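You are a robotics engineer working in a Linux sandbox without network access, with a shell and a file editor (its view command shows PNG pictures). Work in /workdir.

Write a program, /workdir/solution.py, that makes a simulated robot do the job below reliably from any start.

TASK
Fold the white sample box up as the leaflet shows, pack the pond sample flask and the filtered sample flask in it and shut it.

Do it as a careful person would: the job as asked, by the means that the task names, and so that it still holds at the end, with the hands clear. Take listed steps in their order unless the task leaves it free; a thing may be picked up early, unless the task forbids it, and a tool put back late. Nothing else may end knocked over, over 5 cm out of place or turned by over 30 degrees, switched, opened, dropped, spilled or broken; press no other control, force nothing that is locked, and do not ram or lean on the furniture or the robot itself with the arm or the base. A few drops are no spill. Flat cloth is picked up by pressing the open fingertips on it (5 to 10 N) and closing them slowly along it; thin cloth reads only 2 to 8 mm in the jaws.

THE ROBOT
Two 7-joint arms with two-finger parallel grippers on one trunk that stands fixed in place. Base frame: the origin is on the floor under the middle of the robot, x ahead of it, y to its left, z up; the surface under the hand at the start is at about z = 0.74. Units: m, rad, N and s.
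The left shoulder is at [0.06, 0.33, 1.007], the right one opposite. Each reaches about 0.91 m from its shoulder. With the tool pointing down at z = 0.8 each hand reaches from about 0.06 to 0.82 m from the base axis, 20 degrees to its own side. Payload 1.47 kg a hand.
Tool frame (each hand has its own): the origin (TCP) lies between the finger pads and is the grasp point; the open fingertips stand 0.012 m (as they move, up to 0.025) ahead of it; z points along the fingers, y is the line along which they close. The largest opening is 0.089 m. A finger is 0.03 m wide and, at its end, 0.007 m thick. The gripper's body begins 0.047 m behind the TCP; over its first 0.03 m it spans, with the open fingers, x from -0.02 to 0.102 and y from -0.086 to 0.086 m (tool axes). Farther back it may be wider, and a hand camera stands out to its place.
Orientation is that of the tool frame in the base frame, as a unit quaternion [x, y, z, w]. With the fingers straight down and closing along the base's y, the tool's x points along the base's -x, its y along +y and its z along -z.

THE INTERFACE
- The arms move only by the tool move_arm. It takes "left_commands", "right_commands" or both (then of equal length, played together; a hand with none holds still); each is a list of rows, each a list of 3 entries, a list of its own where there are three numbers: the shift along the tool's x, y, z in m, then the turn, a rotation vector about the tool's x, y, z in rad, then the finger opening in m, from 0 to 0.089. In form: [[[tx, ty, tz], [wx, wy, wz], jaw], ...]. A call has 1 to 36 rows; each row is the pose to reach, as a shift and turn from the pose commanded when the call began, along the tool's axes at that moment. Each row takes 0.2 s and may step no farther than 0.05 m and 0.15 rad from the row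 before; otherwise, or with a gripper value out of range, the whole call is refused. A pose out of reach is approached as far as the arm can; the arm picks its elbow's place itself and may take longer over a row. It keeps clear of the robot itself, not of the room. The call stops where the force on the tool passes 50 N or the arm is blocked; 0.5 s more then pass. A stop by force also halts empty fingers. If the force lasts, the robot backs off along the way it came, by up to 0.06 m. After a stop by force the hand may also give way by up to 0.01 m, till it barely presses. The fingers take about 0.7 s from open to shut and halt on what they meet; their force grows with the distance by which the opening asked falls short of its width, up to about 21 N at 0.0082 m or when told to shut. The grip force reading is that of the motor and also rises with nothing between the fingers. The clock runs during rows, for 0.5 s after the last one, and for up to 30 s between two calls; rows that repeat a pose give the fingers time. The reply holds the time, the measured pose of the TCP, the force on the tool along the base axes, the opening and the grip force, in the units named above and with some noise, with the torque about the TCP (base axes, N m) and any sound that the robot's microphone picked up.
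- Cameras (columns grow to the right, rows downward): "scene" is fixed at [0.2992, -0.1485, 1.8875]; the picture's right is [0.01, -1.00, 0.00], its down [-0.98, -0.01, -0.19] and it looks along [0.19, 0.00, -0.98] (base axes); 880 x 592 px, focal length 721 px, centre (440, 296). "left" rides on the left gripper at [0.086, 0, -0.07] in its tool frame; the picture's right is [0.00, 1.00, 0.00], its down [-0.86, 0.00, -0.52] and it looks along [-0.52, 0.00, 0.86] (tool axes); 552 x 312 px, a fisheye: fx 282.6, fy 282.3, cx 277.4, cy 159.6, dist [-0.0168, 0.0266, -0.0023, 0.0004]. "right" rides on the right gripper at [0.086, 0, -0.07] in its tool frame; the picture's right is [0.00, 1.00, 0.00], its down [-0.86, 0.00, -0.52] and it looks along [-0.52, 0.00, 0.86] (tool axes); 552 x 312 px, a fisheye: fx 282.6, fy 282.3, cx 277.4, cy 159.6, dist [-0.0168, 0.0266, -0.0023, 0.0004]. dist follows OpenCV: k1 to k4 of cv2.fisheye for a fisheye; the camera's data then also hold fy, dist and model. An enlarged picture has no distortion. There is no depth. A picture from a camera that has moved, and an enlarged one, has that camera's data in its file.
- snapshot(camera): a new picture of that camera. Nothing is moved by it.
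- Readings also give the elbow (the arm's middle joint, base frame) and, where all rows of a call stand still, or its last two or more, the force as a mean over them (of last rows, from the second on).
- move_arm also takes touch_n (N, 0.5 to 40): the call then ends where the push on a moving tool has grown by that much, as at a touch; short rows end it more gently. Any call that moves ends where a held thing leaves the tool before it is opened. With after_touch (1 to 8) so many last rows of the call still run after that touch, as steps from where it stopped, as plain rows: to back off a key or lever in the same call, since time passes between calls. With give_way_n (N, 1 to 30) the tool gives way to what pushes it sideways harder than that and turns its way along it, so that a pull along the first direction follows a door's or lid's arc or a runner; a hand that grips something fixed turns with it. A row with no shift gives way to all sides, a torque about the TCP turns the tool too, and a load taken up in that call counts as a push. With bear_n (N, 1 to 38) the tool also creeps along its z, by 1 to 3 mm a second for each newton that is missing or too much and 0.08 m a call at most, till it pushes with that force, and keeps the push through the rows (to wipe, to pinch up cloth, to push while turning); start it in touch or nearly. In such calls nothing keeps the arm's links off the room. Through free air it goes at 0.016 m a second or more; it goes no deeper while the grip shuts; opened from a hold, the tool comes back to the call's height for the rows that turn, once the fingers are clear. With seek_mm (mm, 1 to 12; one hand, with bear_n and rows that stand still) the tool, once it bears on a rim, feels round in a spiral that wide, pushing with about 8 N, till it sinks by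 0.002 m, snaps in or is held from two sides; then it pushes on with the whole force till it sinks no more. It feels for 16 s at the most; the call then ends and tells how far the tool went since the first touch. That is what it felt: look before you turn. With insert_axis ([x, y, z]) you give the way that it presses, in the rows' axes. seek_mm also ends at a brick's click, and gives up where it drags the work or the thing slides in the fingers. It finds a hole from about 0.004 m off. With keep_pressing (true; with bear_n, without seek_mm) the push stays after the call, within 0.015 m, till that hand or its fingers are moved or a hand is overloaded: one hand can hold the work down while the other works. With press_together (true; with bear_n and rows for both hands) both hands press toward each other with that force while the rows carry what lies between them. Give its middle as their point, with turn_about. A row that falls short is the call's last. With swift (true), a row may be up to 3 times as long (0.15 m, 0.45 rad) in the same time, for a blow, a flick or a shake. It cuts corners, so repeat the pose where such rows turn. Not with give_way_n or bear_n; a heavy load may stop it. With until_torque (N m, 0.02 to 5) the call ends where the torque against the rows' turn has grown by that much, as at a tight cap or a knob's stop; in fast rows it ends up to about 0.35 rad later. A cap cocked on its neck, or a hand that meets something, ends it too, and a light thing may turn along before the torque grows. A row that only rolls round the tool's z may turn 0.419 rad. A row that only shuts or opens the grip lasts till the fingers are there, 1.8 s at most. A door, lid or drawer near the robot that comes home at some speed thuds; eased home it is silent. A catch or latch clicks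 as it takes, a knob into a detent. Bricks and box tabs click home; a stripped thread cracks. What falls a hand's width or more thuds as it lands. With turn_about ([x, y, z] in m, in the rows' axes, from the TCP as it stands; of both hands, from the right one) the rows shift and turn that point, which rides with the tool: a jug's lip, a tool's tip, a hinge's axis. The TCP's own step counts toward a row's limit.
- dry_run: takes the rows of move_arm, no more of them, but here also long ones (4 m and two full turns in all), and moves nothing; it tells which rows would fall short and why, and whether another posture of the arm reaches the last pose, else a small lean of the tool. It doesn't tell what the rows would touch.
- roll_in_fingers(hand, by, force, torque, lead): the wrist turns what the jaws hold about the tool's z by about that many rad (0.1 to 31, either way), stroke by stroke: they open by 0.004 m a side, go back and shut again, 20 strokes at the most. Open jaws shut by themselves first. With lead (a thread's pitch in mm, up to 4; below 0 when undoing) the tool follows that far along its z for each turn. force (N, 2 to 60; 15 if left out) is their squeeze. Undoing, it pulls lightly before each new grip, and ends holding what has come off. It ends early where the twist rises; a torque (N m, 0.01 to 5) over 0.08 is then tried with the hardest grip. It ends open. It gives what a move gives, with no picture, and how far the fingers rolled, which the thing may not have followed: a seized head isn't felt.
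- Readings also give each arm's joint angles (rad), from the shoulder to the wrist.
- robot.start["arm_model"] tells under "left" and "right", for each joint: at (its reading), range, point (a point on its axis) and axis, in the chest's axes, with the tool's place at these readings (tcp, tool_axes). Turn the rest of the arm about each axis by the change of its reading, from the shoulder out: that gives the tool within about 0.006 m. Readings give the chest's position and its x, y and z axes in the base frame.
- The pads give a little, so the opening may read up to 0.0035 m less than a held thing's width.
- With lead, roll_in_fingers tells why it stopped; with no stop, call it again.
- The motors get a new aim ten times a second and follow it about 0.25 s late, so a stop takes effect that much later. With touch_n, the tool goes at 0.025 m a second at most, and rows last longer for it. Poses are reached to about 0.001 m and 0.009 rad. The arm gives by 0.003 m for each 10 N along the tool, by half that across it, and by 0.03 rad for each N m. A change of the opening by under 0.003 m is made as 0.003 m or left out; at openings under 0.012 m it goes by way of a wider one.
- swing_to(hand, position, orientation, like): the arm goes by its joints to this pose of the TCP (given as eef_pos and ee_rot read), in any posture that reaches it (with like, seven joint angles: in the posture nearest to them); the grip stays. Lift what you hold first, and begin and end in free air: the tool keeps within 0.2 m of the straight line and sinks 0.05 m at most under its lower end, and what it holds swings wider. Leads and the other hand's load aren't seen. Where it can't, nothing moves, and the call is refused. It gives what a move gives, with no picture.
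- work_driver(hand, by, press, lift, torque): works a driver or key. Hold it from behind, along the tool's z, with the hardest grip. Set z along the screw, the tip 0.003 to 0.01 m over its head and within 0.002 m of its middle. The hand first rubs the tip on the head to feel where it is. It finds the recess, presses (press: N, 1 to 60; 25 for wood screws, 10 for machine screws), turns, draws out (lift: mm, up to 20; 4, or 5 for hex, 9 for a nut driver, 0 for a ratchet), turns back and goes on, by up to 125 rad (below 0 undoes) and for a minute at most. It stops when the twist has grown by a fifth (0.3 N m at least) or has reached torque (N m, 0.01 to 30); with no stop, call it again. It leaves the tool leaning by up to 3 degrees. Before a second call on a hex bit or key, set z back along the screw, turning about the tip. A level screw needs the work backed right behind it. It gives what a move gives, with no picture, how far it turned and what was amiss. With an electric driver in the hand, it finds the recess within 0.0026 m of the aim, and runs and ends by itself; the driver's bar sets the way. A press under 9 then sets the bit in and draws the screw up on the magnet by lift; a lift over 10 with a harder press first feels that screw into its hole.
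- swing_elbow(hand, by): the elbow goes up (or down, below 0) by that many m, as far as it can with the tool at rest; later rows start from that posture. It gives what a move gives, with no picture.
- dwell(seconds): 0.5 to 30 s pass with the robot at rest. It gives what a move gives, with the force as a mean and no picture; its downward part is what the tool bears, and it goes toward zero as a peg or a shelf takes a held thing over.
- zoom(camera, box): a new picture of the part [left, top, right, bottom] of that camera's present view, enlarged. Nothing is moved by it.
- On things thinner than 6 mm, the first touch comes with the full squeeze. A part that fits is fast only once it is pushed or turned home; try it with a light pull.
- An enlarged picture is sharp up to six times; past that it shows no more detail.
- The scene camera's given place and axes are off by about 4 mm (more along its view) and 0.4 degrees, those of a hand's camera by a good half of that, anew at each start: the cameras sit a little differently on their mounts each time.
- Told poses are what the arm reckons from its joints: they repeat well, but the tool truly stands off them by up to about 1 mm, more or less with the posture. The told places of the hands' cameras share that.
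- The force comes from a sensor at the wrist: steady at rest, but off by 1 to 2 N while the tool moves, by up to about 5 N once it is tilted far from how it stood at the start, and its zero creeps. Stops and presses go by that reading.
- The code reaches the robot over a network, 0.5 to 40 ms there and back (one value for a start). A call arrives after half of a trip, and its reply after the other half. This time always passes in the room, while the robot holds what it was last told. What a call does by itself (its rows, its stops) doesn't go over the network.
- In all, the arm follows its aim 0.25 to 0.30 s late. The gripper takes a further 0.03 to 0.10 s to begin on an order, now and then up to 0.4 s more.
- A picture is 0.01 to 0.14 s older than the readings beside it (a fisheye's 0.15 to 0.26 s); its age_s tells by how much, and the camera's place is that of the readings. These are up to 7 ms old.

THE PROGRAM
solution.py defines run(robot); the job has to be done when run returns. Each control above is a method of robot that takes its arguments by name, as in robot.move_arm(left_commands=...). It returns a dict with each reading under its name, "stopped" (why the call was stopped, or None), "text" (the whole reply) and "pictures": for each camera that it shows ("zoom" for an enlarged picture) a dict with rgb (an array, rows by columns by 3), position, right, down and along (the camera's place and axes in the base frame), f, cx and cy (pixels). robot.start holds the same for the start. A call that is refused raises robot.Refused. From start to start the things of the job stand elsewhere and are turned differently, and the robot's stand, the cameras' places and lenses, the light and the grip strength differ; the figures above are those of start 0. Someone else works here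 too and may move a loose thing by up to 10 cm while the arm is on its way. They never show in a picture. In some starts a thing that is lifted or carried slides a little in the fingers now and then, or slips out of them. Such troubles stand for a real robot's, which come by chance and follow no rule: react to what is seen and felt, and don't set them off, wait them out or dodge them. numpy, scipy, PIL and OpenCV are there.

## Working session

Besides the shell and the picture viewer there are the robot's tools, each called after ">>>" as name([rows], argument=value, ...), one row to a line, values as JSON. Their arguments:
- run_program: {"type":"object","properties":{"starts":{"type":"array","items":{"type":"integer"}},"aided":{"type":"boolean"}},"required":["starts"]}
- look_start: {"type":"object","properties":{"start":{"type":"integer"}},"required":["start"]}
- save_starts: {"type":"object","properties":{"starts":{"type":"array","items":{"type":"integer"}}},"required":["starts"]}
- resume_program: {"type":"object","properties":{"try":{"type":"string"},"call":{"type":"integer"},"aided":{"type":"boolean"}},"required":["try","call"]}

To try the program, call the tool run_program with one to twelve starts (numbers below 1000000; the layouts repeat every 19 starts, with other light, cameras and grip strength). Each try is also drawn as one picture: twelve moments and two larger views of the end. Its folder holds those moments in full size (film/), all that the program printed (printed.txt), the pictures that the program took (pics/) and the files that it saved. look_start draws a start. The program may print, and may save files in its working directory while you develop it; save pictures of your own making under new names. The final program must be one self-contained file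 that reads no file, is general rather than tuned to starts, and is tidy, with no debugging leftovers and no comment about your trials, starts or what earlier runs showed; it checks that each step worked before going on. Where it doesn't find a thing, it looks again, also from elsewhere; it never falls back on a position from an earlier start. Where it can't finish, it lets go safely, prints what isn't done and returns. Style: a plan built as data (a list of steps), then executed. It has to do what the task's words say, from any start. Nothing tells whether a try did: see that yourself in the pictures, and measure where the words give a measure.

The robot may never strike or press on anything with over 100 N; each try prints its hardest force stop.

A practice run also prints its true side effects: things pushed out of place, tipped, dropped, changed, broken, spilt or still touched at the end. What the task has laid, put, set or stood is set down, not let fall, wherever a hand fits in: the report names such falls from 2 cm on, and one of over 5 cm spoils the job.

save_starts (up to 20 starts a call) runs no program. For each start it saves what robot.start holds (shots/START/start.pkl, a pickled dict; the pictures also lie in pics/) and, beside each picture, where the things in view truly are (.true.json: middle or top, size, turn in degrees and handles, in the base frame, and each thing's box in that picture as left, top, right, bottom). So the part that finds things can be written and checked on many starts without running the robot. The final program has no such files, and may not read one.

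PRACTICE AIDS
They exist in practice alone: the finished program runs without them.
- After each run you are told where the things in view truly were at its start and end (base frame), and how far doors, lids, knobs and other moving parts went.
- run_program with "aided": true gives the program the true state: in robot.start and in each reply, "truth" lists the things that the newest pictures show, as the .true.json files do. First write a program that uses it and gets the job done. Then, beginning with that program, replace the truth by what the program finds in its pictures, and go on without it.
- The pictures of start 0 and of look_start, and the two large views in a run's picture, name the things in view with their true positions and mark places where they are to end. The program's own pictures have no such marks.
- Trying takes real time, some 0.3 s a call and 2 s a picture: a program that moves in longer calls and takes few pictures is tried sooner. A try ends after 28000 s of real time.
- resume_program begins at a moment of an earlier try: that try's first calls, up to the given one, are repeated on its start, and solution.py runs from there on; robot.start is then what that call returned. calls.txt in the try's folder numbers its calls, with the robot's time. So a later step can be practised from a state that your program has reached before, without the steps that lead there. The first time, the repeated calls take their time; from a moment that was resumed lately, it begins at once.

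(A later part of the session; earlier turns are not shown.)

```bash
cd /workdir && wc -l dev/*.py && cat dev/core.py
```

```text
   95 dev/base.py
   24 dev/clear.py
  180 dev/core.py
   95 dev/dbg.py
   15 dev/e1.py
   39 dev/e2.py
   46 dev/e3.py
   37 dev/e4.py
  400 dev/job.py
   11 dev/mont.py
    8 dev/t1.py
    8 dev/t2.py
    7 dev/t3.py
    3 dev/t4.py
   24 dev/v1.py
   14 dev/v2.py
 1006 total
import re

import numpy as np
import cv2
from scipy.spatial.transform import Rotation

HANDS = ("left", "right")
SIDE = {"left": 1, "right": -1}
UP = np.array([0.0, 0.0, 1.0])
OPEN = 0.089


class Trouble(Exception):
    """A step did not come out as it should."""


def unit(v):
    v = np.asarray(v, float)
    return v / np.linalg.norm(v)


def turn(axis, degrees):
    return Rotation.from_rotvec(unit(axis) * np.radians(degrees)).as_matrix()


def cos(degrees):
    return np.cos(np.radians(degrees))


def sin(degrees):
    return np.sin(np.radians(degrees))


def wrap(degrees):
    return (degrees + 180.0) % 360.0 - 180.0


def span(first, last, step):
    """Evenly spaced values after `first` up to `last`, at most `step` apart."""
    count = max(1, int(np.ceil(abs(last - first) / step)))
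    return np.linspace(first, last, count + 1)[1:]


def reach(jaw):
    """How far the fingertips stand ahead of the TCP at this opening."""
    return np.sqrt(0.055 ** 2 - (jaw / 2 - 0.009) ** 2) - 0.030


def attitude(heading, lean=(0.0, 0.0)):
    """Fingers down, camera side toward `heading`, wrist leaning by `lean` (base x, y; degrees)."""
    upright = turn(UP, heading) @ np.diag([1.0, -1.0, -1.0])
    return Rotation.from_rotvec(np.radians([-lean[1], lean[0], 0.0])).as_matrix() @ upright


def heading_and_lean(rot):
    """The inverse of attitude()."""
    top = -rot[:, 2]
    lean = top[:2] / max(np.hypot(*top[:2]), 1e-9) * np.degrees(np.arccos(np.clip(top[2], -1, 1)))
    side = (attitude(0.0, lean) @ np.diag([1.0, -1.0, -1.0])).T @ rot[:, 0]
    return np.degrees(np.arctan2(side[1], side[0])), lean


class Arms:
    """Moves the hands through poses (position, rotation, opening) given in the base frame."""

    def __init__(self, robot):
        self.robot = robot
        self.reply = robot.start
        self.aim = {h: self.pose(h) for h in HANDS}
        self.shoulder = {h: np.array(robot.start["arm_model"][h]["point"][0]) for h in HANDS}
        self.clicks = 0
        self.carrying = False

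    def pose(self, hand):
        gap = self.reply[hand + "_finger_gap"]
        return (np.array(self.reply[hand + "_eef_pos"], float),
                Rotation.from_quat(self.reply[hand + "_ee_rot"]).as_matrix(),
                float(np.clip(gap, 0, OPEN)) if gap > 0.002 else 0.0)

    def force(self, hand):
        return np.array(self.reply.get(hand + "_mean force", self.reply[hand + "_wrist_force"]), float)

    def note(self, reply):
        self.reply = reply
        self.clicks += str(reply.get("heard", "")).count("click")
        return reply

    def anchor(self, hand):
        """Take the measured pose as the commanded one; true while the hand is free."""
        self.aim[hand] = self.pose(hand)[:2] + (self.aim[hand][2],)

    def move(self, ways, step=0.035, swivel=0.13, **options):
        """Play a list of poses for each hand; returns why the robot stopped, or None."""
        rows = {h: [] for h in ways}
        here = {h: self.aim[h] for h in ways}
        for i in range(max(len(w) for w in ways.values())):
            goal = {h: w[min(i, len(w) - 1)] for h, w in ways.items()}
            twist = {h: Rotation.from_matrix(here[h][1].T @ goal[h][1]).as_rotvec() for h in ways}
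            count = int(np.ceil(max(max(np.linalg.norm(goal[h][0] - here[h][0]) / step,
                                        np.linalg.norm(twist[h]) / swivel, 1e-6) for h in ways)))
            for h in ways:
                for t in np.arange(1, count + 1) / count:
                    rows[h].append((here[h][0] + t * (goal[h][0] - here[h][0]),
                                    here[h][1] @ Rotation.from_rotvec(t * twist[h]).as_matrix(), goal[h][2]))
            here = goal
        first = 0
        while first < max(len(r) for r in rows.values()):
            commands = {}
            for h in ways:
                origin, axes, _ = self.aim[h]
                part = rows[h][first:first + 36]
                commands[h + "_commands"] = [
                    [(axes.T @ (p - origin)).tolist(), Rotation.from_matrix(axes.T @ r).as_rotvec().tolist(), float(j)]
                    for p, r, j in part]
                self.aim[h] = part[-1]
            reply = self.note(self.robot.move_arm(**commands, **options))
            why = reply["stopped"] or next((k for k in reply if "out of reach" in k), None)
            if why:
                for h in ways:
                    self.anchor(h)
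                if self.carrying or "held thing left" not in why:
                    return why
            first += int(re.search(r"row (\d+)", why).group(1)) if why else 36
        return None

    def follow(self, ways, **options):
        why = self.move(ways, **options)
        if why:
            raise Trouble("a move was cut short (%s)" % why)

    def shifted(self, hand, by, jaw=None):
        position, rot, opening = self.aim[hand]
        return position + np.asarray(by, float), rot, opening if jaw is None else jaw

    def touch(self, hand, by, force=3.0):
        """Go straight on by at most `by`; tells whether something was met."""
        why = self.move({hand: [self.shifted(hand, by)]}, step=0.003, touch_n=force)
        if why and "as was asked" not in why:
            raise Trouble("a probing move was cut short (%s)" % why)
        return bool(why)

    def wait(self, seconds):
        self.note(self.robot.dwell(seconds=seconds))

    def bearing(self, hand, position):
        """The direction of a place as seen from the hand's shoulder."""
        shoulder = self.shoulder[hand]
        return np.degrees(np.arctan2(position[1] - shoulder[1], position[0] - shoulder[0]))

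    def straighten(self, hand, bearing, wrist):
        """Swing a free hand half a metre out from its shoulder with the elbow straight up."""
        position = [*(self.shoulder[hand][:2] + 0.5 * np.array([cos(bearing), sin(bearing)])), 1.0]
        like = [-SIDE[hand] * np.radians(bearing), 0.08, 0.0, 1.85, 0.0, 1.21, SIDE[hand] * np.radians(wrist)]
        self.note(self.robot.swing_to(hand=hand, position=np.array(position).tolist(), like=np.array(like).tolist(),
                                      orientation=Rotation.from_matrix(attitude(bearing + wrist)).as_quat().tolist()))
        self.anchor(hand)

    def way_to(self, hand, goal, height):
        """Up, across and down to `goal`, turning the wrist the way round that its stop allows."""
        position, rot, jaw = self.aim[hand]
        (h0, l0), (h1, l1) = heading_and_lean(rot), heading_and_lean(goal[1])
        wrist = np.degrees(self.reply[hand + "_joint angles"][6]) * SIDE[hand]
        wrist -= self.bearing(hand, goal[0]) - self.bearing(hand, position)
        h1 = h0 + wrap(wrist + h1 - h0) - wrist
        start = np.r_[position[:2], max(position[2], height)]
        end = np.r_[goal[0][:2], max(goal[0][2], height)]
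        count = int(np.ceil(max(np.linalg.norm(end - start) / 0.034, (abs(h1 - h0) + np.linalg.norm(l1 - l0)) / 7.0, 1)))
        way = [(start, rot, jaw)]
        for t in np.arange(1, count + 1) / count:
            way.append((start + t * (end - start), attitude(h0 + t * (h1 - h0), l0 + t * (l1 - l0)), goal[2]))
        return way

    def travel(self, goals, height):
        """Carry free hands over everything lower than `height` to their goals."""
        self.follow({h: self.way_to(h, g, height) for h, g in goals.items()})
        for h in goals:
            self.anchor(h)
        self.follow({h: [g] for h, g in goals.items()}, step=0.025)
        for h in goals:
            self.anchor(h)
```

```bash
cd /workdir && cat dev/job.py
```

```text
class Frame:
    """The box's own axes: X toward the side nearer the robot, Y toward the lid, Z up from the table."""

    def __init__(self, centre, yaw, table):
        self.origin = np.array([centre[0], centre[1], table])
        self.yaw = yaw
        self.axes = turn(UP, yaw) @ np.diag([-1.0 if cos(yaw) > 0 else 1.0, 1.0, 1.0])

    def at(self, x, y, z):
        return self.origin + self.axes @ np.array([x, y, z], float)

    def along(self, x, y, z=0.0):
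        return self.axes @ np.array([x, y, z], float)

    def local(self, point):
        return (np.asarray(point) - self.origin) @ self.axes

    def attitude(self, camera, lean=(0.0, 0.0)):
        side = self.along(*camera)
        return attitude(np.degrees(np.arctan2(side[1], side[0])), self.along(*lean)[:2])


def fingertip(point, rot, toward=None, jaw=0.0):
    """The pose that has the shut tip's lowest corner at the height of `point`, and its middle
    over that point or else its foremost corner in the direction `toward` level with it."""
    corners = np.array([[x, y, 0.0] for x in (-0.014, 0.014) for y in (-0.007 - jaw / 2, 0.007 + jaw / 2)]) @ rot.T
    position = np.asarray(point, float) - rot[:, 2] * reach(jaw) - UP * corners[:, 2].min()
    if toward is not None:
        position = position - toward * (corners @ toward).max()
    return position, rot, jaw


def heel(point, rot, jaw=0.0):
    """The pose that has the fingertips' edge on the side away from the camera at `point`."""
    return point - rot[:, 2] * reach(jaw) + rot[:, 0] * 0.014, rot, jaw


class Job:
    def __init__(self, robot):
        self.robot = robot
        self.arms = Arms(robot)
        self.table = 0.74
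        self.edge = None
        self.box = None
        self.front, self.back = HANDS

    def locate(self):
        true_locate(self)

    def clear(self, height=0.17):
        return self.table + height

    def rise(self, *hands, by=0.03):
        self.arms.follow({h: [self.arms.shifted(h, UP * by)] for h in hands}, step=0.015)
        for h in hands:
            self.arms.anchor(h)

    def withdraw(self):
        """Both hands up and apart, each over its own end of the box."""
        ends = {self.front: -1, self.back: 1}
        spots = {h: self.box.at(0, 0.02 + 0.16 * s, 0.19) for h, s in ends.items()}
        self.arms.follow({h: [self.arms.shifted(h, UP * max(0, self.clear(0.15) - self.arms.aim[h][0][2])),
                              (spots[h],) + self.arms.aim[h][1:]] for h in HANDS})
        self.arms.travel({h: (spots[h], self.box.attitude((0, s)), 0.0) for h, s in ends.items()}, self.clear())

    def hover(self, poses, height=0.17):
        self.arms.travel({h: (p[0] + UP * 0.008,) + p[1:] for h, p in poses.items()}, self.clear(height))

    def land(self, hand):
        """Bring a hovering fingertip down; tells whether it met the card or the table."""
        if self.arms.touch(hand, -UP * 0.014):
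            return True
        self.arms.follow({hand: [self.arms.shifted(hand, UP * 0.005)]})
        return False

    def bear(self, hand, force):
        self.arms.follow({hand: [self.arms.aim[hand]] * 10}, bear_n=force, keep_pressing=True,
                         insert_axis=(self.arms.aim[hand][1].T @ -UP).tolist())

    def let_up(self, hand):
        self.arms.anchor(hand)
        self.rise(hand)

    def feel_edge(self):
        hand = "right"
        y = min(self.box.at(x, y, 0)[1] for x, y in ((.146, .128), (-.146, .128), (.146, -.128), (-.146, -.128), (.1335, .2375), (-.1335, .2375),
                                                     (.066, .315), (-.066, .315), (.085, -.198), (-.085, -.198))) - 0.05
        self.arms.travel({hand: fingertip([0.235, y, self.table + 0.015], attitude(90))}, self.clear())
        if not self.arms.touch(hand, -UP * 0.028):
            self.arms.touch(hand, [0.25, 0, 0])
        self.edge = self.arms.pose(hand)[0][0] + 0.009
        self.arms.follow({hand: [self.arms.shifted(hand, [-0.005, 0, 0.0]), self.arms.shifted(hand, [-0.005, 0, 0.05])]})

    def square_up(self, centre, yaw):
        """Clamp the flat blank between two fingertips in opposite nooks of its outline and slide it."""
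        arms = self.arms
        options = [{self.front: np.array([0.0915 * s, -0.1455, 0]), self.back: np.array([-0.12 * s, 0.1433, 0])} for s in (1, -1)]
        nooks = max(options, key=lambda o: min(self.box.at(*n)[0] for n in o.values()))
        inward = {self.front: np.array([-np.sign(nooks[self.front][0]), 1, 0]) * 0.7,
                  self.back: np.array([-np.sign(nooks[self.back][0]), -0.5, 0]) * 0.9}

        def grip(box, hand, depth):
            return fingertip(box.at(*(nooks[hand] + inward[hand] * depth)), box.attitude((0, 1 if hand == self.front else -1)))

        self.hover({h: grip(self.box, h, -0.013) for h in HANDS})
        for h in HANDS:
            self.land(h)
        sink = {h: UP * (arms.pose(h)[0] - grip(self.box, h, 0)[0])[2] - UP * 0.001 for h in HANDS}
        boxes = [Frame(self.box.origin[:2] * (1 - t) + np.array(centre) * t, self.box.yaw + t * wrap(yaw - self.box.yaw), self.table)
                 for t in span(0, 1, 0.04)]

        def slide(stages, step):
            poses = {h: [grip(box, h, depth) for box, depth in stages] for h in HANDS}
            arms.follow({h: [(p + sink[h], r, j) for p, r, j in poses[h]] for h in HANDS}, step=step)

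        slide([(self.box, -0.013), (self.box, 0.003)], 0.003)
        show(self, 'clamped')
        slide([(b, 0.003) for b in boxes], 0.01)
        show(self, 'slid')
        arms.follow({h: [(grip(boxes[-1], h, -0.005)[0] + sink[h] + UP * z,) + arms.aim[h][1:] for z in (0.001, 0.03)] for h in HANDS}, step=0.008)

    def lift_edge(self, hand, hinge, out, length, preload, degrees=55):
        """Press the fingertip against a flat panel's edge and take the edge up by friction."""
        arms, outward = self.arms, self.box.along(*out)
        idle = arms.force(hand)
        arms.follow({hand: [arms.shifted(hand, -UP * 0.001), arms.shifted(hand, -UP * 0.001 - outward * 0.006)]}, step=0.004)
        for _ in range(14):
            arms.follow({hand: [arms.shifted(hand, -outward * 0.002)] * 3})
            if arms.force(hand) @ outward > preload:
                break
        else:
            raise Trouble("the fingertip did not meet the card's edge")
        show(self, 'in')
        radius = length - 0.0035
        way = [arms.shifted(hand, radius * (outward * (cos(a) - 1) + UP * sin(a))) for a in span(0, degrees, 0.17 / length)]
        for k in range(0, len(way), STEP):
            arms.follow({hand: way[k:k + STEP]})
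            show(self, 'pivot')
        arms.follow({hand: [arms.shifted(hand, outward * 0.04 + UP * 0.005)]}, step=0.01)
        arms.anchor(hand)

    def crease(self, hand, rot, hinge, out, length, degrees, hold, start=20):
        """Push a panel that stands a little off the table over to this angle and keep it there."""
        arms = self.arms
        outward, pivot = self.box.along(*out), self.box.at(*hinge, 0.0015)

        def pushing(angle):
            if angle <= 90:
                across, high = length * cos(angle) + 0.0015 * sin(angle) + 0.005, max(0.003, length * sin(angle) - 0.026)
            else:
                contact = length - np.interp(angle, [90, 125], [0.026, 0.015])
                across, high = contact * cos(angle) + 0.0015 * sin(angle), contact * sin(angle) - 0.0015 * cos(angle)
                across += 0.005 * max(0, (125 - angle) / 35)
            return fingertip(pivot + outward * across + UP * high, rot, -outward)

        first = pushing(start)
        arms.follow({hand: [(first[0] + outward * 0.012 + UP * 0.04, rot, 0.0), (first[0] + outward * 0.012, rot, 0.0)]}, step=0.02)
        arms.follow({hand: [pushing(a) for a in span(start - 8, degrees, 8)]}, step=0.01)
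        arms.wait(hold)
        show(self, 'held')
        arms.follow({hand: [pushing(a) for a in span(degrees, 60, 8)]}, step=0.02)
        arms.anchor(hand)

    def fold_side(self, sign):
        box, holder, hand = self.box, self.front, self.back
        out = (sign, 0)
        self.hover({holder: fingertip(box.at(-0.045 * sign, 0, 0.003), box.attitude((0, -1), (0, -22))),
                    hand: fingertip(box.at(0.153 * sign, 0, 0), box.attitude((0, 1)), box.along(-sign, 0))})
        self.land(holder)
        print('table', self.land(hand))
        self.bear(holder, 30)
        self.lift_edge(hand, (0.0865 * sign, 0), out, 0.0595, 13)
        self.locate()
        self.crease(hand, box.attitude((0, 1), (0, 15)), (0.0865 * sign, 0.028), out, 0.0595, 151, 10)
        self.let_up(holder)
        show(self, 'side')

    def fold_ears(self, end, degrees=146, slope=87):
        """Turn in both ears at one end of the box with the fingers as a fork."""
        arms, box = self.arms, self.box
        hand, holder = (self.front, self.back) if end < 0 else (self.back, self.front)
        self.hover({holder: fingertip(box.at(0, 0.19 if end < 0 else -0.17, 0.003), box.attitude((0, -end)), jaw=0.07)})
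        self.land(holder)
        self.bear(holder, 20)
        for sign in (1, -1):
            axis = box.along(sign * cos(slope), 0, sin(slope))
            foot = box.at(0.0865 * sign, 0.068 * end, 0.0015)
            upright = box.attitude((0, end * sign))
            way_round = np.sign(np.cross(box.along(0, end), box.along(-sign, 0))[2])

            def fork(angle, jaw, slack=0.0, height=0.044):
                tip = foot + axis * height + turn(axis, way_round * angle) @ box.along(0, 0.041 * end)
                return tip + UP * reach(jaw), turn(UP, way_round * (angle + slack)) @ upright, jaw

            arms.travel({hand: fork(0, 0.035, height=0.075)}, self.clear(0.12))
            arms.follow({hand: [fork(0, 0.035), fork(0, 0.02), fork(0, 0.008), fork(0, 0.008)]}, step=0.015)
            show(self, 'fork')
            arms.follow({hand: [fork(a, 0.008, 10) for a in span(0, degrees, 7)]})
            show(self, 'turned')
            arms.wait(8)
            arms.follow({hand: [fork(a, 0.008) for a in span(degrees, 88, 7)] + [fork(88, 0.03)] * 2 + [fork(88, 0.03, height=0.08)]}, step=0.015)
            arms.anchor(hand)
            show(self, 'ear')
        self.let_up(holder)

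    def fold_front(self):
        """Raise the front wall, roll the inner wall over the ears and pinch it till its tabs are in."""
        arms, box, hand, holder = self.arms, self.box, self.front, self.back
        self.hover({holder: fingertip(box.at(0, 0.045, 0.003), box.attitude((-1, 0), (0, 17))),
                    hand: fingertip(box.at(0, -0.202, 0), box.attitude((-1, 0)), box.along(0, 1))})
        self.land(holder)
        self.land(hand)
        self.bear(holder, 30)
        self.lift_edge(hand, (0, -0.133), (0, -1), 0.062, 14, 55)
        show(self, 'rest')
        self.locate()
        self.roll_front()

    def roll_front(self):
        arms, box, hand, holder = self.arms, self.box, self.front, self.back

        def inner_finger(y, z, jaw, lean, depth=0.0, up=0.0):
            """The pose with this point of the finger nearer the lid here: `up` from its tip, `depth` behind its pad."""
            rot = box.attitude((-1, 0), (0, -lean))
            across = rot[:, 1] * np.sign(rot[:, 1] @ box.along(0, 1))
            return box.at(-0.045, y, z) - rot[:, 2] * (reach(jaw) - up) - across * (jaw / 2 + depth), rot, jaw

        def raising(a):
            b = np.interp(a, [0, 15], [25, 42])
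            out, up = (0.0615, 0.015) if a <= 45 else (0.052, 0.01)
            return inner_finger(-0.0715 - 0.062 * cos(a) - out * cos(a + b), 0.0015 + 0.062 * sin(a) + out * sin(a + b),
                                0.0, np.interp(a, [20, 45], [35, 12]), np.interp(a, [50, 80], [0.0135, 0.007]), up)

        def rolling(b):
            y, z = -0.071 + 0.037 * sin(b) - 0.002 * cos(b), np.interp(b, [100, 160], [0.067, 0.063]) + 0.037 * cos(b) + 0.002 * sin(b)
            jaw = max(0.013, min(0.055, y + 0.076 + max(0, 100 - b) * 0.001))
            return inner_finger(y, z, jaw, np.interp(b, [110, 170], [10, 0]), np.interp(b, [60, 100], [0.007, 0]))

        first = raising(0)
        arms.follow({hand: [(first[0] + box.along(0, -0.02, z),) + first[1:] for z in (0.04, 0.0)]}, step=0.02)
        arms.follow({hand: [raising(a) for a in span(-4, 88, 4)]}, step=0.01)
        arms.wait(2)
        show(self, 'a88')
        arms.follow({hand: [rolling(55)]}, step=0.005)
        arms.follow({hand: [rolling(b) for b in span(55, 170, 4)]}, step=0.01)
        show(self, 'b170')
        for _ in range(8):
            arms.follow({hand: [inner_finger(-0.068, 0.029, 0.0, 0)] * 12})
            show(self, 'pinch')
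            if arms.pose(hand)[2] < 0.011:
                break
        self.let_up(holder)
        rot = box.attitude((0, 1), (17, 0))
        arms.follow({holder: [arms.shifted(holder, box.along(0, 0.03, 0.05))]})
        arms.follow({holder: arms.way_to(holder, fingertip(box.at(0.068, 0.06, 0.09), rot), self.clear(0.1))
                     + [fingertip(box.at(0.068, -0.064, z), rot) for z in (0.09, 0.073)]})
        self.land(holder)
        clicks = arms.clicks
        self.bear(holder, 33)
        pinch = arms.shifted(hand, -UP * 0.01)[:2]
        for _ in range(5):
            arms.follow({hand: [pinch + (0.006,)] * 12})
            show(self, 'light')
            if arms.clicks > clicks:
                break
            arms.follow({hand: [pinch + (0.0,)] * 5})
        else:
            raise Trouble("the inner wall's tabs did not click into their slots")
        arms.anchor(hand)
        self.let_up(holder)
        arms.follow({holder: [arms.shifted(holder, box.along(0, 0.2, 0.05))]})
        arms.anchor(hand)
        arms.follow({hand: [arms.shifted(hand, 0, 0.0)] * 3 + [arms.shifted(hand, box.along(0.015, -0.13, 0.001), 0.0)]}, step=0.015)
        arms.follow({hand: [arms.shifted(hand, UP * z, 0.025) for z in (0, 0, 0, 0.06)]}, step=0.02)
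        show(self, 'front')

    def fold_flap(self, degrees=110):
        box, holder, hand = self.box, self.front, self.back
        self.hover({holder: fingertip(box.at(0.04, 0.19, 0.003), box.attitude((0, -1), (18, 0))),
                    hand: fingertip(box.at(0, 0.322, 0), box.attitude((-1, 0)), box.along(0, -1))})
        self.land(holder)
        self.land(hand)
        self.bear(holder, 30)
        self.lift_edge(hand, (0, 0.2636), (0, 1), 0.0514, 13)
        self.locate()
        self.crease(hand, box.attitude((-1, 0), (-15, 0)), (-0.035, 0.2636), (0, 1), 0.0514, degrees, 10)
        self.let_up(holder)
        show(self, 'flap')

    def fold_wing(self, sign, degrees=155):
        box, holder, hand = self.box, self.front, self.back
        self.hover({holder: fingertip(box.at(-0.04 * sign, 0.187, 0.003), box.attitude((-1, 0), (0, -24))),
                    hand: fingertip(box.at(0.1405 * sign, 0.2155, 0), box.attitude((0, 1)), box.along(-sign, 0))})
        self.land(holder)
        self.land(hand)
        self.bear(holder, 30)
        self.lift_edge(hand, (0.082 * sign, 0.2155), (sign, 0), 0.0515, 13)
        self.locate()
        self.crease(hand, box.attitude((0, 1), (15 * sign, 12)), (0.082 * sign, 0.2155), (sign, 0), 0.0515, degrees, 10)
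        self.let_up(holder)
        show(self, 'wing')

    def lid_point(self, wall, lid, length, x=0.0):
        """A point on the lid's outer face, `length` from its hinge, with back wall and lid folded so far."""
        slope = wall + lid
        return self.box.at(x, 0.0715 + 0.0592 * cos(wall) + length * cos(slope) + 0.0015 * sin(slope),
                           0.0015 + 0.0592 * sin(wall) + length * sin(slope) - 0.0015 * cos(slope))

    def behind_lid(self, angle):
        """The fingertip's pose that holds the lid at this slope: 0 flat on the table, 180 shut."""
        wall = np.interp(angle, [0, 100], [0, 90])
        if angle < 65:
            point = self.lid_point(wall, angle - wall, 0.1344) - 0.016 * self.box.along(0, sin(25), cos(25))
        else:
            point = self.lid_point(wall, angle - wall, np.interp(angle, [65, 110], [0.118, 0.052]))
        return heel(point, self.box.attitude((0, 1), (0, min(25, 172 - angle))))

    def raise_lid(self):
        arms, box, holder, hand = self.arms, self.box, self.front, self.back

        def lifting(angle, jaw):
            tip = self.lid_point(0.8 * angle, 0.2 * angle, 0.068, 0.083) + 0.03 * box.along(0, -sin(angle), cos(angle))
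            rot = box.attitude((0, 1), (0, 30 - angle))
            return tip - rot[:, 2] * reach(0.0), rot, jaw

        self.hover({holder: fingertip(box.at(-0.015, -0.005, 0.003), box.attitude((0, -1), (0, -12))), hand: lifting(0, 0.04)})
        self.land(holder)
        self.bear(holder, 25)
        arms.follow({hand: [lifting(0, 0.04)] + [lifting(0, 0.0)] * 4})
        show(self, 'in')
        arms.follow({hand: [lifting(a, 0.0) for a in span(0, 52, 3)]})
        arms.wait(4)
        show(self, 'lifted')
        arms.follow({hand: [lifting(a, 0.0) for a in span(52, 25, 5)] + [lifting(25, 0.04)] * 3})
        arms.follow({hand: [arms.shifted(hand, -arms.aim[hand][1][:, 2] * 0.05)]})
        show(self, 'let go')
        first = self.behind_lid(10)
        arms.travel({hand: (first[0] + box.along(0, 0.02),) + first[1:]}, self.clear(0.2))
        for lo, hi in ((10, 45), (45, 70), (70, 102)):
            arms.follow({hand: [self.behind_lid(a) for a in span(lo, hi, 3)]}, step=0.015)
            show(self, 'lid%d' % hi)
        arms.wait(8)
        arms.follow({hand: [self.behind_lid(a) for a in span(102, 35, 6)]}, step=0.025)
        arms.follow({hand: [arms.shifted(hand, box.along(0, 0.07))]})
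        self.let_up(holder)
        show(self, 'rest')

    def pack(self, name, x):
        arms, box, hand = self.arms, self.box, self.front
        centre, yaw = true_flask(self, name)
        heading = wrap(2 * (yaw - 45)) / 2 + 45
        arms.travel({hand: (np.r_[centre[:2], self.table + 0.006 + reach(0.038)], attitude(heading), 0.062)}, self.clear(0.13))
        arms.follow({hand: [arms.shifted(hand, 0, 0.0)]})
        print('gap', arms.pose(hand)[2])
        arms.carrying = True
        arms.travel({hand: (box.at(x, 0.003, 0.016 + reach(0.038)), box.attitude((0, -1)), 0.0)}, self.clear(0.11))
        print('met', arms.touch(hand, -UP * 0.012))
        arms.carrying = False
        show(self, 'down')
        arms.follow({hand: [arms.shifted(hand, UP * z, 0.044) for z in (0, 0, 0, 0.1)]}, step=0.02)

    def shut(self):
        arms, box, holder, hand = self.arms, self.box, self.front, self.back
        first = self.behind_lid(30)

        def stopping(y, z, lean=40):
            return heel(box.at(0, y, z), box.attitude((0, -1), (0, -lean)), 0.05)

        def tucking(slope, flap, length):
            """The fingertips' pose on the flap's outer face, `length` from its hinge."""
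            point = self.lid_point(89, slope - 89, 0.1329) + length * box.along(0, cos(slope + flap), sin(slope + flap))
            point = point + 0.0015 * box.along(0, sin(slope + flap) - sin(slope), cos(slope) - cos(slope + flap))
            return heel(point, box.attitude((0, -1), (0, -12)), 0.05)

        self.hover({holder: stopping(-0.085, 0.052), hand: (first[0] + box.along(0, 0.02),) + first[1:]}, 0.24)
        arms.follow({holder: [stopping(-0.0735, 0.052)]}, step=0.006)
        for lo, hi in ((30, 100), (100, 125), (125, 148)):
            arms.follow({hand: [self.behind_lid(a) for a in span(lo, hi, 3)]}, step=0.015)
            show(self, 'lid%d' % hi)
        arms.follow({holder: [stopping(-0.1, 0.075, 33), stopping(-0.105, 0.105, 26), stopping(-0.095, 0.135, 19)]
                     + [tucking(148, a, 0.038) for a in span(30, 110, 8)]})
        show(self, 'tucked')
        slopes = span(148, 162, 2)
        arms.follow({hand: [self.behind_lid(a) for a in slopes],
                     holder: [tucking(a, 110, np.interp(a, [148, 162], [0.038, 0.028])) for a in slopes]})
        show(self, 'entered')
        arms.follow({holder: [arms.shifted(holder, box.along(0, -y)) for y in (0.005, 0.01, 0.015, 0.05, 0.08)]})
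        show(self, 'left')
        arms.follow({hand: [self.behind_lid(a) for a in span(162, 180, 2)]})
        show(self, 'lid180')
        arms.follow({hand: [arms.shifted(hand, -UP * 0.005)] * 3})
        show(self, 'pressed')
        arms.wait(5)
        self.let_up(hand)
        self.rise(hand, by=0.1)
        show(self, 'free')
        arms.wait(30)
        show(self, 'later')
```

```bash
cd /workdir && cat dev/dbg.py dev/t1.py dev/t2.py dev/t3.py dev/t4.py; cat mk.sh; cat dev/base.py | head -120
```

```text
# ---------------------------------------------------------------- development only
import pickle
from scipy.spatial import cKDTree
np.set_printoptions(precision=4,suppress=True,linewidth=200)
def truth(r): return {t['name'].replace('white sample box','box').replace('box ',''):t for t in r.get('truth',[])}
SHORT={'right side':'RS','left side':'LS','right front ear':'RFE','left front ear':'LFE','right back ear':'RBE','left back ear':'LBE','front wall':'FW','wall top':'WT','inner wall':'IW','back wall':'BW','lid':'LID','lid flap':'FL','right lid wing':'RW','left lid wing':'LW'}
def angles(r):
    t=truth(r); b=t.get('box')
    return ' '.join(f"{v}={t[k]['now']:.0f}" for k,v in SHORT.items() if k in t and abs(t[k]['now'])>=1 and v not in HIDE)+(f" @{b['centre'][0]:.3f},{b['centre'][1]:.3f} {b['yaw']:.0f}"+(f" t{b['tilt']}" if b['tilt'] else '') if b else '')
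def true_pose(r):
    t=truth(r); c=np.array(t['box']['centre'],float); num=0j
    for k,m in {'right side':.0865,'left side':-.0865,'back wall':.0715j,'front wall':-.0715j}.items():
        if k in t: num+=complex(*(np.array(t[k]['pivot'][:2])-c[:2]))*np.conj(m)
    for k,m in {'lid':.1307j,'lid flap':.2636j}.items():
        if k in t and t[k]['pivot'][2]<.744: num+=complex(*(np.array(t[k]['pivot'][:2])-c[:2]))*np.conj(m)
    y=t['box']['yaw']
    return c[:2],(y+np.clip(wrap(np.degrees(np.angle(num))-y),-.5,.5) if abs(num)>0 else y)
def _boxpts(lo,hi,d=.007):
    g=[np.linspace(a,b,max(2,int((b-a)/d)+2)) for a,b in zip(lo,hi)]
    P=np.stack(np.meshgrid(*g,indexing='ij'),-1); m=np.ones(P.shape[:3],bool); m[1:-1,1:-1,1:-1]=False
    return P[m]
def _cyl(r,z0,z1):
    a,z=np.meshgrid(np.linspace(0,6.28,36),np.arange(z0,z1,.008)); return np.c_[r*np.cos(a).ravel(),r*np.sin(a).ravel(),z.ravel()]
_BODY=np.vstack([_boxpts([-.035,-.052,-.15],[.035,.052,-.047]),_cyl(.04,-.18,-.15),_cyl(.048,-.29,-.18),_boxpts([.076,-.014,-.098],[.108,.014,-.065]),_boxpts([-.062,-.02,-.118],[-.035,.02,-.082]),np.linspace([.035,0,-.12],[.086,0,-.085],10)])
def hand_points(pose):
    p,R,j=pose; t=reach(j); P=[_BODY]
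    ky,kz=np.interp(j,[0,.04,.089],[.053,.07,.086]),np.interp(j,[0,.04,.089],[-.04,-.048,-.068])
    for s in (1,-1):
        F=[_boxpts([-.015,j/2,t-.04],[.015,j/2+.007,t]),_boxpts([-.012,j/2,t-.045],[.012,j/2+.014,t-.01])]
        F+=[np.linspace([x,j/2+.016,t-.043],[x,ky,kz+.003],10) for x in (-.012,0,.012)]+[np.linspace([x,.05,-.08],[x,ky,kz],8) for x in (-.012,0,.012)]
        P.append(np.vstack(F)*[1,s,1])
    return np.vstack(P)@R.T+p
_move=Arms.move
def _dbg_move(self,ways,**kw):
    n=max(len(w) for w in ways.values()); best=(9,0)
    for i in sorted(set(np.linspace(0,n-1,min(n,8)).astype(int))):
        ps={h:(ways[h][min(i,len(ways[h])-1)] if h in ways else self.pose(h)) for h in HANDS}
        if np.linalg.norm(ps['left'][0]-ps['right'][0])<.35:
            best=min(best,(cKDTree(hand_points(ps['left'])).query(hand_points(ps['right']),distance_upper_bound=.05)[0].min(),i))
    if best[0]<.02: print(f'   !! hands {best[0]*1000:.0f} mm apart at {best[1]}/{n}')
    why=_move(self,ways,**kw)
    for k,v in self.reply.items():
        if not (k.startswith(('left_','right_','chest','stopped in')) or 'joints allow' in k or 'stops so far' in k or k in ('stopped','text','time','truth','pictures','arm_model')): print('   note:',k,'=',str(v)[:200])
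    if why and 'as was asked' not in why: print('   stop:',why[:150],[self.reply[h+'_joint angles'] for h in ways])
    return why
Arms.move=_dbg_move
def project_(pic,P):
    d=np.asarray(P,float)-pic['position']; return np.array([pic['cx']+pic['f']*(d@pic['right'])/(d@pic['along']),pic['cy']+pic['f']*(d@pic['down'])/(d@pic['along'])])
_SC={}
def peek(robot,P=(.48,-.12,.78),half=.3):
    if 'p' not in _SC: _SC['p']=robot.start['pictures']['scene'] if 'scene' in robot.start.get('pictures',{}) else robot.snapshot(camera='scene')['pictures']['scene']
    pic=_SC['p']; u,v=project_(pic,P); w=min(439,half*pic['f']/np.linalg.norm(np.array(P)-pic['position'])); hh=w*592/880
    u=np.clip(u,w,880-w); v=np.clip(v,hh,592-hh)
    return robot.zoom(camera='scene',box=[int(u-w),int(v-hh),int(u+w),int(v+hh)])
def show(job,tag,cam=None):
    cam=cam or CAM
    r=job.robot.snapshot(camera=cam) if cam else peek(job.robot,job.box.at(0,.04,.03) if job.box else (.48,-.12,.78),.26)
    f=lambda h:(job.box.axes.T@job.arms.force(h)).round(1)
    print(f"[{job.arms.reply['time']:.0f}s]",tag,angles(r),*[x for n,h in (('F',job.front),('K',job.back)) if not TIPS or h in TIPS for x in (n,f(h))],*[f"{h[0]}tip {(job.box.local(job.arms.pose(h)[0]+job.arms.pose(h)[1][:,2]*reach(job.arms.pose(h)[2]))*1000).round().astype(int)} err {(job.box.axes.T@(job.arms.pose(h)[0]-job.arms.aim[h][0])*1000).round().astype(int)} j{job.arms.pose(h)[2]*1000:.0f}" for h in TIPS])
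    return r
def true_locate(job):
    r=peek(job.robot,half=.6)
    if 'box' not in truth(r):
        for h in HANDS:
            r=job.robot.snapshot(camera=h)
            if 'box' in truth(r): break
    c,y=true_pose(r)
    job.box=Frame(c,y,job.table)
    job.front,job.back=('left','right') if job.box.axes[1,1]<0 else ('right','left')

_travel=Arms.travel
def _dbg_travel(self,goals,height):
    _travel(self,goals,height)
    if QLOG: print('   q',[np.round(self.reply[h+'_joint angles'],1).tolist() for h in goals])
Arms.travel=_dbg_travel
QLOG=False
_init=Arms.__init__
def _dbg_init(self,robot):
    if 'arm_model' not in robot.start: robot.start['arm_model']=pickle.load(open('/workdir/shots/0/start.pkl','rb'))['arm_model']
    _init(self,robot)
Arms.__init__=_dbg_init

def true_flask(job,name):
    t=truth(job.robot.snapshot(camera='scene'))
    if name+' sample flask' not in t: t=truth(job.robot.snapshot(camera=job.front))
    t=t[name+' sample flask']
    return np.array(t['centre']),t['yaw']
def resumed(robot,edge=.386):
    j=Job(robot); j.edge=edge; j.locate(); return j

HIDE=()
STEP=99
TIPS=()
CAM=None
def run(robot):
    j=Job(robot)
    j.arms.straighten('left',-10,90); j.arms.straighten('right',-5,-90); print([j.arms.reply[h+'_joint angles'] for h in HANDS])
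    j.locate(); j.feel_edge(); print('edge',j.edge,robot.start and j.arms.reply['right_joint angles'])
    j.locate(); j.square_up([j.edge+.115,-.16],180); show(j,'end')
    for f,a in ((j.fold_side,-1),(j.fold_side,1),(j.fold_ears,-1),(j.fold_ears,1)):
        j.locate(); j.withdraw(); j.locate(); f(a)
    j.withdraw(); show(j,'end')
def run(robot):
    global HIDE,TIPS,CAM
    j=resumed(robot)
    for f,a in ((j.fold_side,[-1]),(j.fold_side,[1]),(j.fold_ears,[-1]),(j.fold_ears,[1]),(j.fold_front,[])):
        j.withdraw(); j.locate()
        if not a: HIDE=('RBE','LBE','LS'); TIPS=('left',); CAM='left'
        f(*a)
    j.withdraw(); show(j,'end')
HIDE=('RBE','LBE','LS','RFE','LFE','RS','FW','WT','IW'); TIPS=(); CAM=None
def run(robot):
    j=resumed(robot)
    for f,a in ((j.fold_flap,[]),(j.fold_wing,[1]),(j.fold_wing,[-1]),(j.raise_lid,[]),(j.pack,['pond',.029]),(j.pack,['filtered',-.029])):
        j.withdraw() if f!=j.pack else None; j.locate()
        f(*a)
    j.locate(); j.shut()
HIDE=('RBE','LBE','LS','RFE','LFE','RS','FW','WT','IW'); TIPS=(); CAM=None
def run(robot):
    j=resumed(robot); j.shut()
#!/bin/sh
cd /workdir; cat dev/core.py dev/job.py dev/dbg.py dev/$1.py > solution.py; python3 -m py_compile solution.py
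import numpy as np, pickle, json, time
import cv2
from scipy.spatial.transform import Rotation as Rot
np.set_printoptions(precision=4,suppress=True,linewidth=200)
HANDS=('left','right')
def unit(v):
    v=np.asarray(v,float); return v/np.linalg.norm(v)
def frame(z,x=None,y=None):
    z=unit(z)
    if x is not None:
        y=unit(np.cross(z,x)); x=np.cross(y,z)
    else:
        x=unit(np.cross(y,z)); y=np.cross(z,x)
    return np.c_[x,y,z]
def Rz(a): return Rot.from_rotvec([0,0,a]).as_matrix()
def rot(axis,deg): return Rot.from_rotvec(unit(axis)*np.radians(deg)).as_matrix()
class Bot:
    def __init__(s,robot):
        s.r=robot; s.cmd={}; s.last=robot.start; s.jaw={h:min(0.089,max(0,s.last[h+'_finger_gap'])) for h in HANDS}
        for h in HANDS:
            if s.jaw[h]<0.002: s.jaw[h]=0
    def pose(s,h):
        return np.array(s.last[h+'_eef_pos'],float),Rot.from_quat(s.last[h+'_ee_rot']).as_matrix()
    def force(s,h): return np.array(s.last.get(h+'_mean force',s.last[h+'_wrist_force'])).round(1)
    def take(s,r):
        if 'left_eef_pos' in r: s.last=r
        if r.get('stopped'): print('   stopped:',r['stopped'][:90] if 'as much as was asked' not in r['stopped'] else 'touch')
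        for k,v in r.items():
            if not (k.startswith(('left_','right_','chest','stopped in')) or 'joints allow' in k or k in ('stopped','text','time','truth','pictures','arm_model')): print('   note:',k,'=',v)
        return r
    def go(s,left=None,right=None,step=0.04,turn=0.14,sync=True,**kw):
        ways={h:w for h,w in (('left',left),('right',right)) if w is not None}
        n=max(len(w) for w in ways.values())
        for h in ways:
            if sync or h not in s.cmd: s.cmd[h]=s.pose(h)
        cur={h:(*s.cmd[h],s.jaw[h]) for h in ways}
        rows={h:[] for h in ways}
        for i in range(n):
            nxt={}
            for h,w in ways.items():
                t=w[min(i,len(w)-1)]
                nxt[h]=tuple(cur[h][k] if k>=len(t) or t[k] is None else t[k] for k in range(3))
            m=1
            for h in ways:
                m=max(m,int(np.ceil(np.linalg.norm(nxt[h][0]-cur[h][0])/step)),int(np.ceil(Rot.from_matrix(cur[h][1].T@nxt[h][1]).magnitude()/turn)))
            for h in ways:
                rv=Rot.from_matrix(cur[h][1].T@nxt[h][1]).as_rotvec()
                for k in range(1,m+1):
                    rows[h].append((cur[h][0]+(nxt[h][0]-cur[h][0])*k/m,cur[h][1]@Rot.from_rotvec(rv*k/m).as_matrix(),nxt[h][2]))
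            cur=nxt
        N=len(next(iter(rows.values())))
        base=s.cmd
        for a in range(0,N,36):
            cmd={}
            for h in ways:
                p0,R0=base[h]
                cmd[h+'_commands']=[[(R0.T@(p-p0)).tolist(),Rot.from_matrix(R0.T@R).as_rotvec().tolist(),float(j)] for p,R,j in rows[h][a:a+36]]
                base[h]=rows[h][a:a+36][-1][:2]; s.jaw[h]=rows[h][a:a+36][-1][2]
            r=s.take(s.r.move_arm(**cmd,**kw))
            if r['stopped']:
                for h in ways: s.cmd[h]=s.pose(h)
                break
        return r
    def swing(s,h,p,R,like=None):
        kw={} if like is None else {'like':list(like)}
        return s.take(s.r.swing_to(hand=h,position=list(map(float,p)),orientation=Rot.from_matrix(R).as_quat().tolist(),**kw))
def truth(r): return {t['name'].replace('white sample box','box').replace('box ',''):t for t in r.get('truth',[])}
SHORT={'right side':'RS','left side':'LS','right front ear':'RFE','left front ear':'LFE','right back ear':'RBE','left back ear':'LBE','front wall':'FW','wall top':'WT','inner wall':'IW','back wall':'BW','lid':'LID','lid flap':'FL','right lid wing':'RW','left lid wing':'LW'}
def angles(r):
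    t=truth(r); b=t.get('box')
    return ' '.join(f"{v}={t[k]['now']:.0f}" for k,v in SHORT.items() if k in t and abs(t[k]['now'])>=1)+(f" box={b['centre']} {b['yaw']} t{b['tilt']}" if b else '')
def boxpose(r):
    t=truth(r); c=np.array(t['box']['centre'],float); c[2]=0.74
    num=0j
    for k,m in {'right side':.116,'left side':-.116,'back wall':.101j,'front wall':-.101j,'lid':.197j,'inner wall':-.1665j,'lid flap':.289j}.items():
        if k in t and abs(t[k]['now'])<1 and t[k]['centre'][2]<0.745: num+=complex(*(np.array(t[k]['centre'][:2])-c[:2]))*np.conj(m)
    a=np.angle(num) if abs(num)>0 else np.radians(t['box']['yaw'])
    return c,Rz(a)
def project(pic,P):
    d=np.asarray(P,float)-pic['position']; x,y,z=d@pic['right'],d@pic['down'],d@pic['along']
    if pic.get('model')=='fisheye':
        r=np.hypot(x,y)+1e-9; t=np.arctan2(r,z); k=pic['dist']; td=t*(1+k[0]*t**2+k[1]*t**4+k[2]*t**6+k[3]*t**8)
        return np.stack([pic['cx']+pic['f']*td*x/r,pic['cy']+pic['fy']*td*y/r],-1)
    return np.stack([pic['cx']+pic['f']*x/z,pic['cy']+pic['f']*y/z],-1)
def zoomat(b,P,half=0.2,cam='scene'):
    pic=b.r.start['pictures']['scene'] if 'scene' in b.r.start.get('pictures',{}) else None
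    if pic is None:
        if not hasattr(b,'scene'): b.scene=b.r.snapshot(camera='scene')['pictures']['scene']
        pic=b.scene
    u,v=project(pic,P); w=half*pic['f']/np.linalg.norm(np.array(P)-pic['position']); hh=w*592/880
    u=np.clip(u,w,880-w); v=np.clip(v,hh,592-hh)
    return b.r.zoom(camera='scene',box=[int(u-w),int(v-hh),int(u+w),int(v+hh)])
UP=np.array([0,0,1.])
def tipz(j): return 0.012+np.sqrt(0.055**2-(j/2-0.009)**2)-0.04204
def tip(P,R,j=0,y=0,x=0,back=0): return np.asarray(P)-R@[x,y,tipz(j)-back]
```

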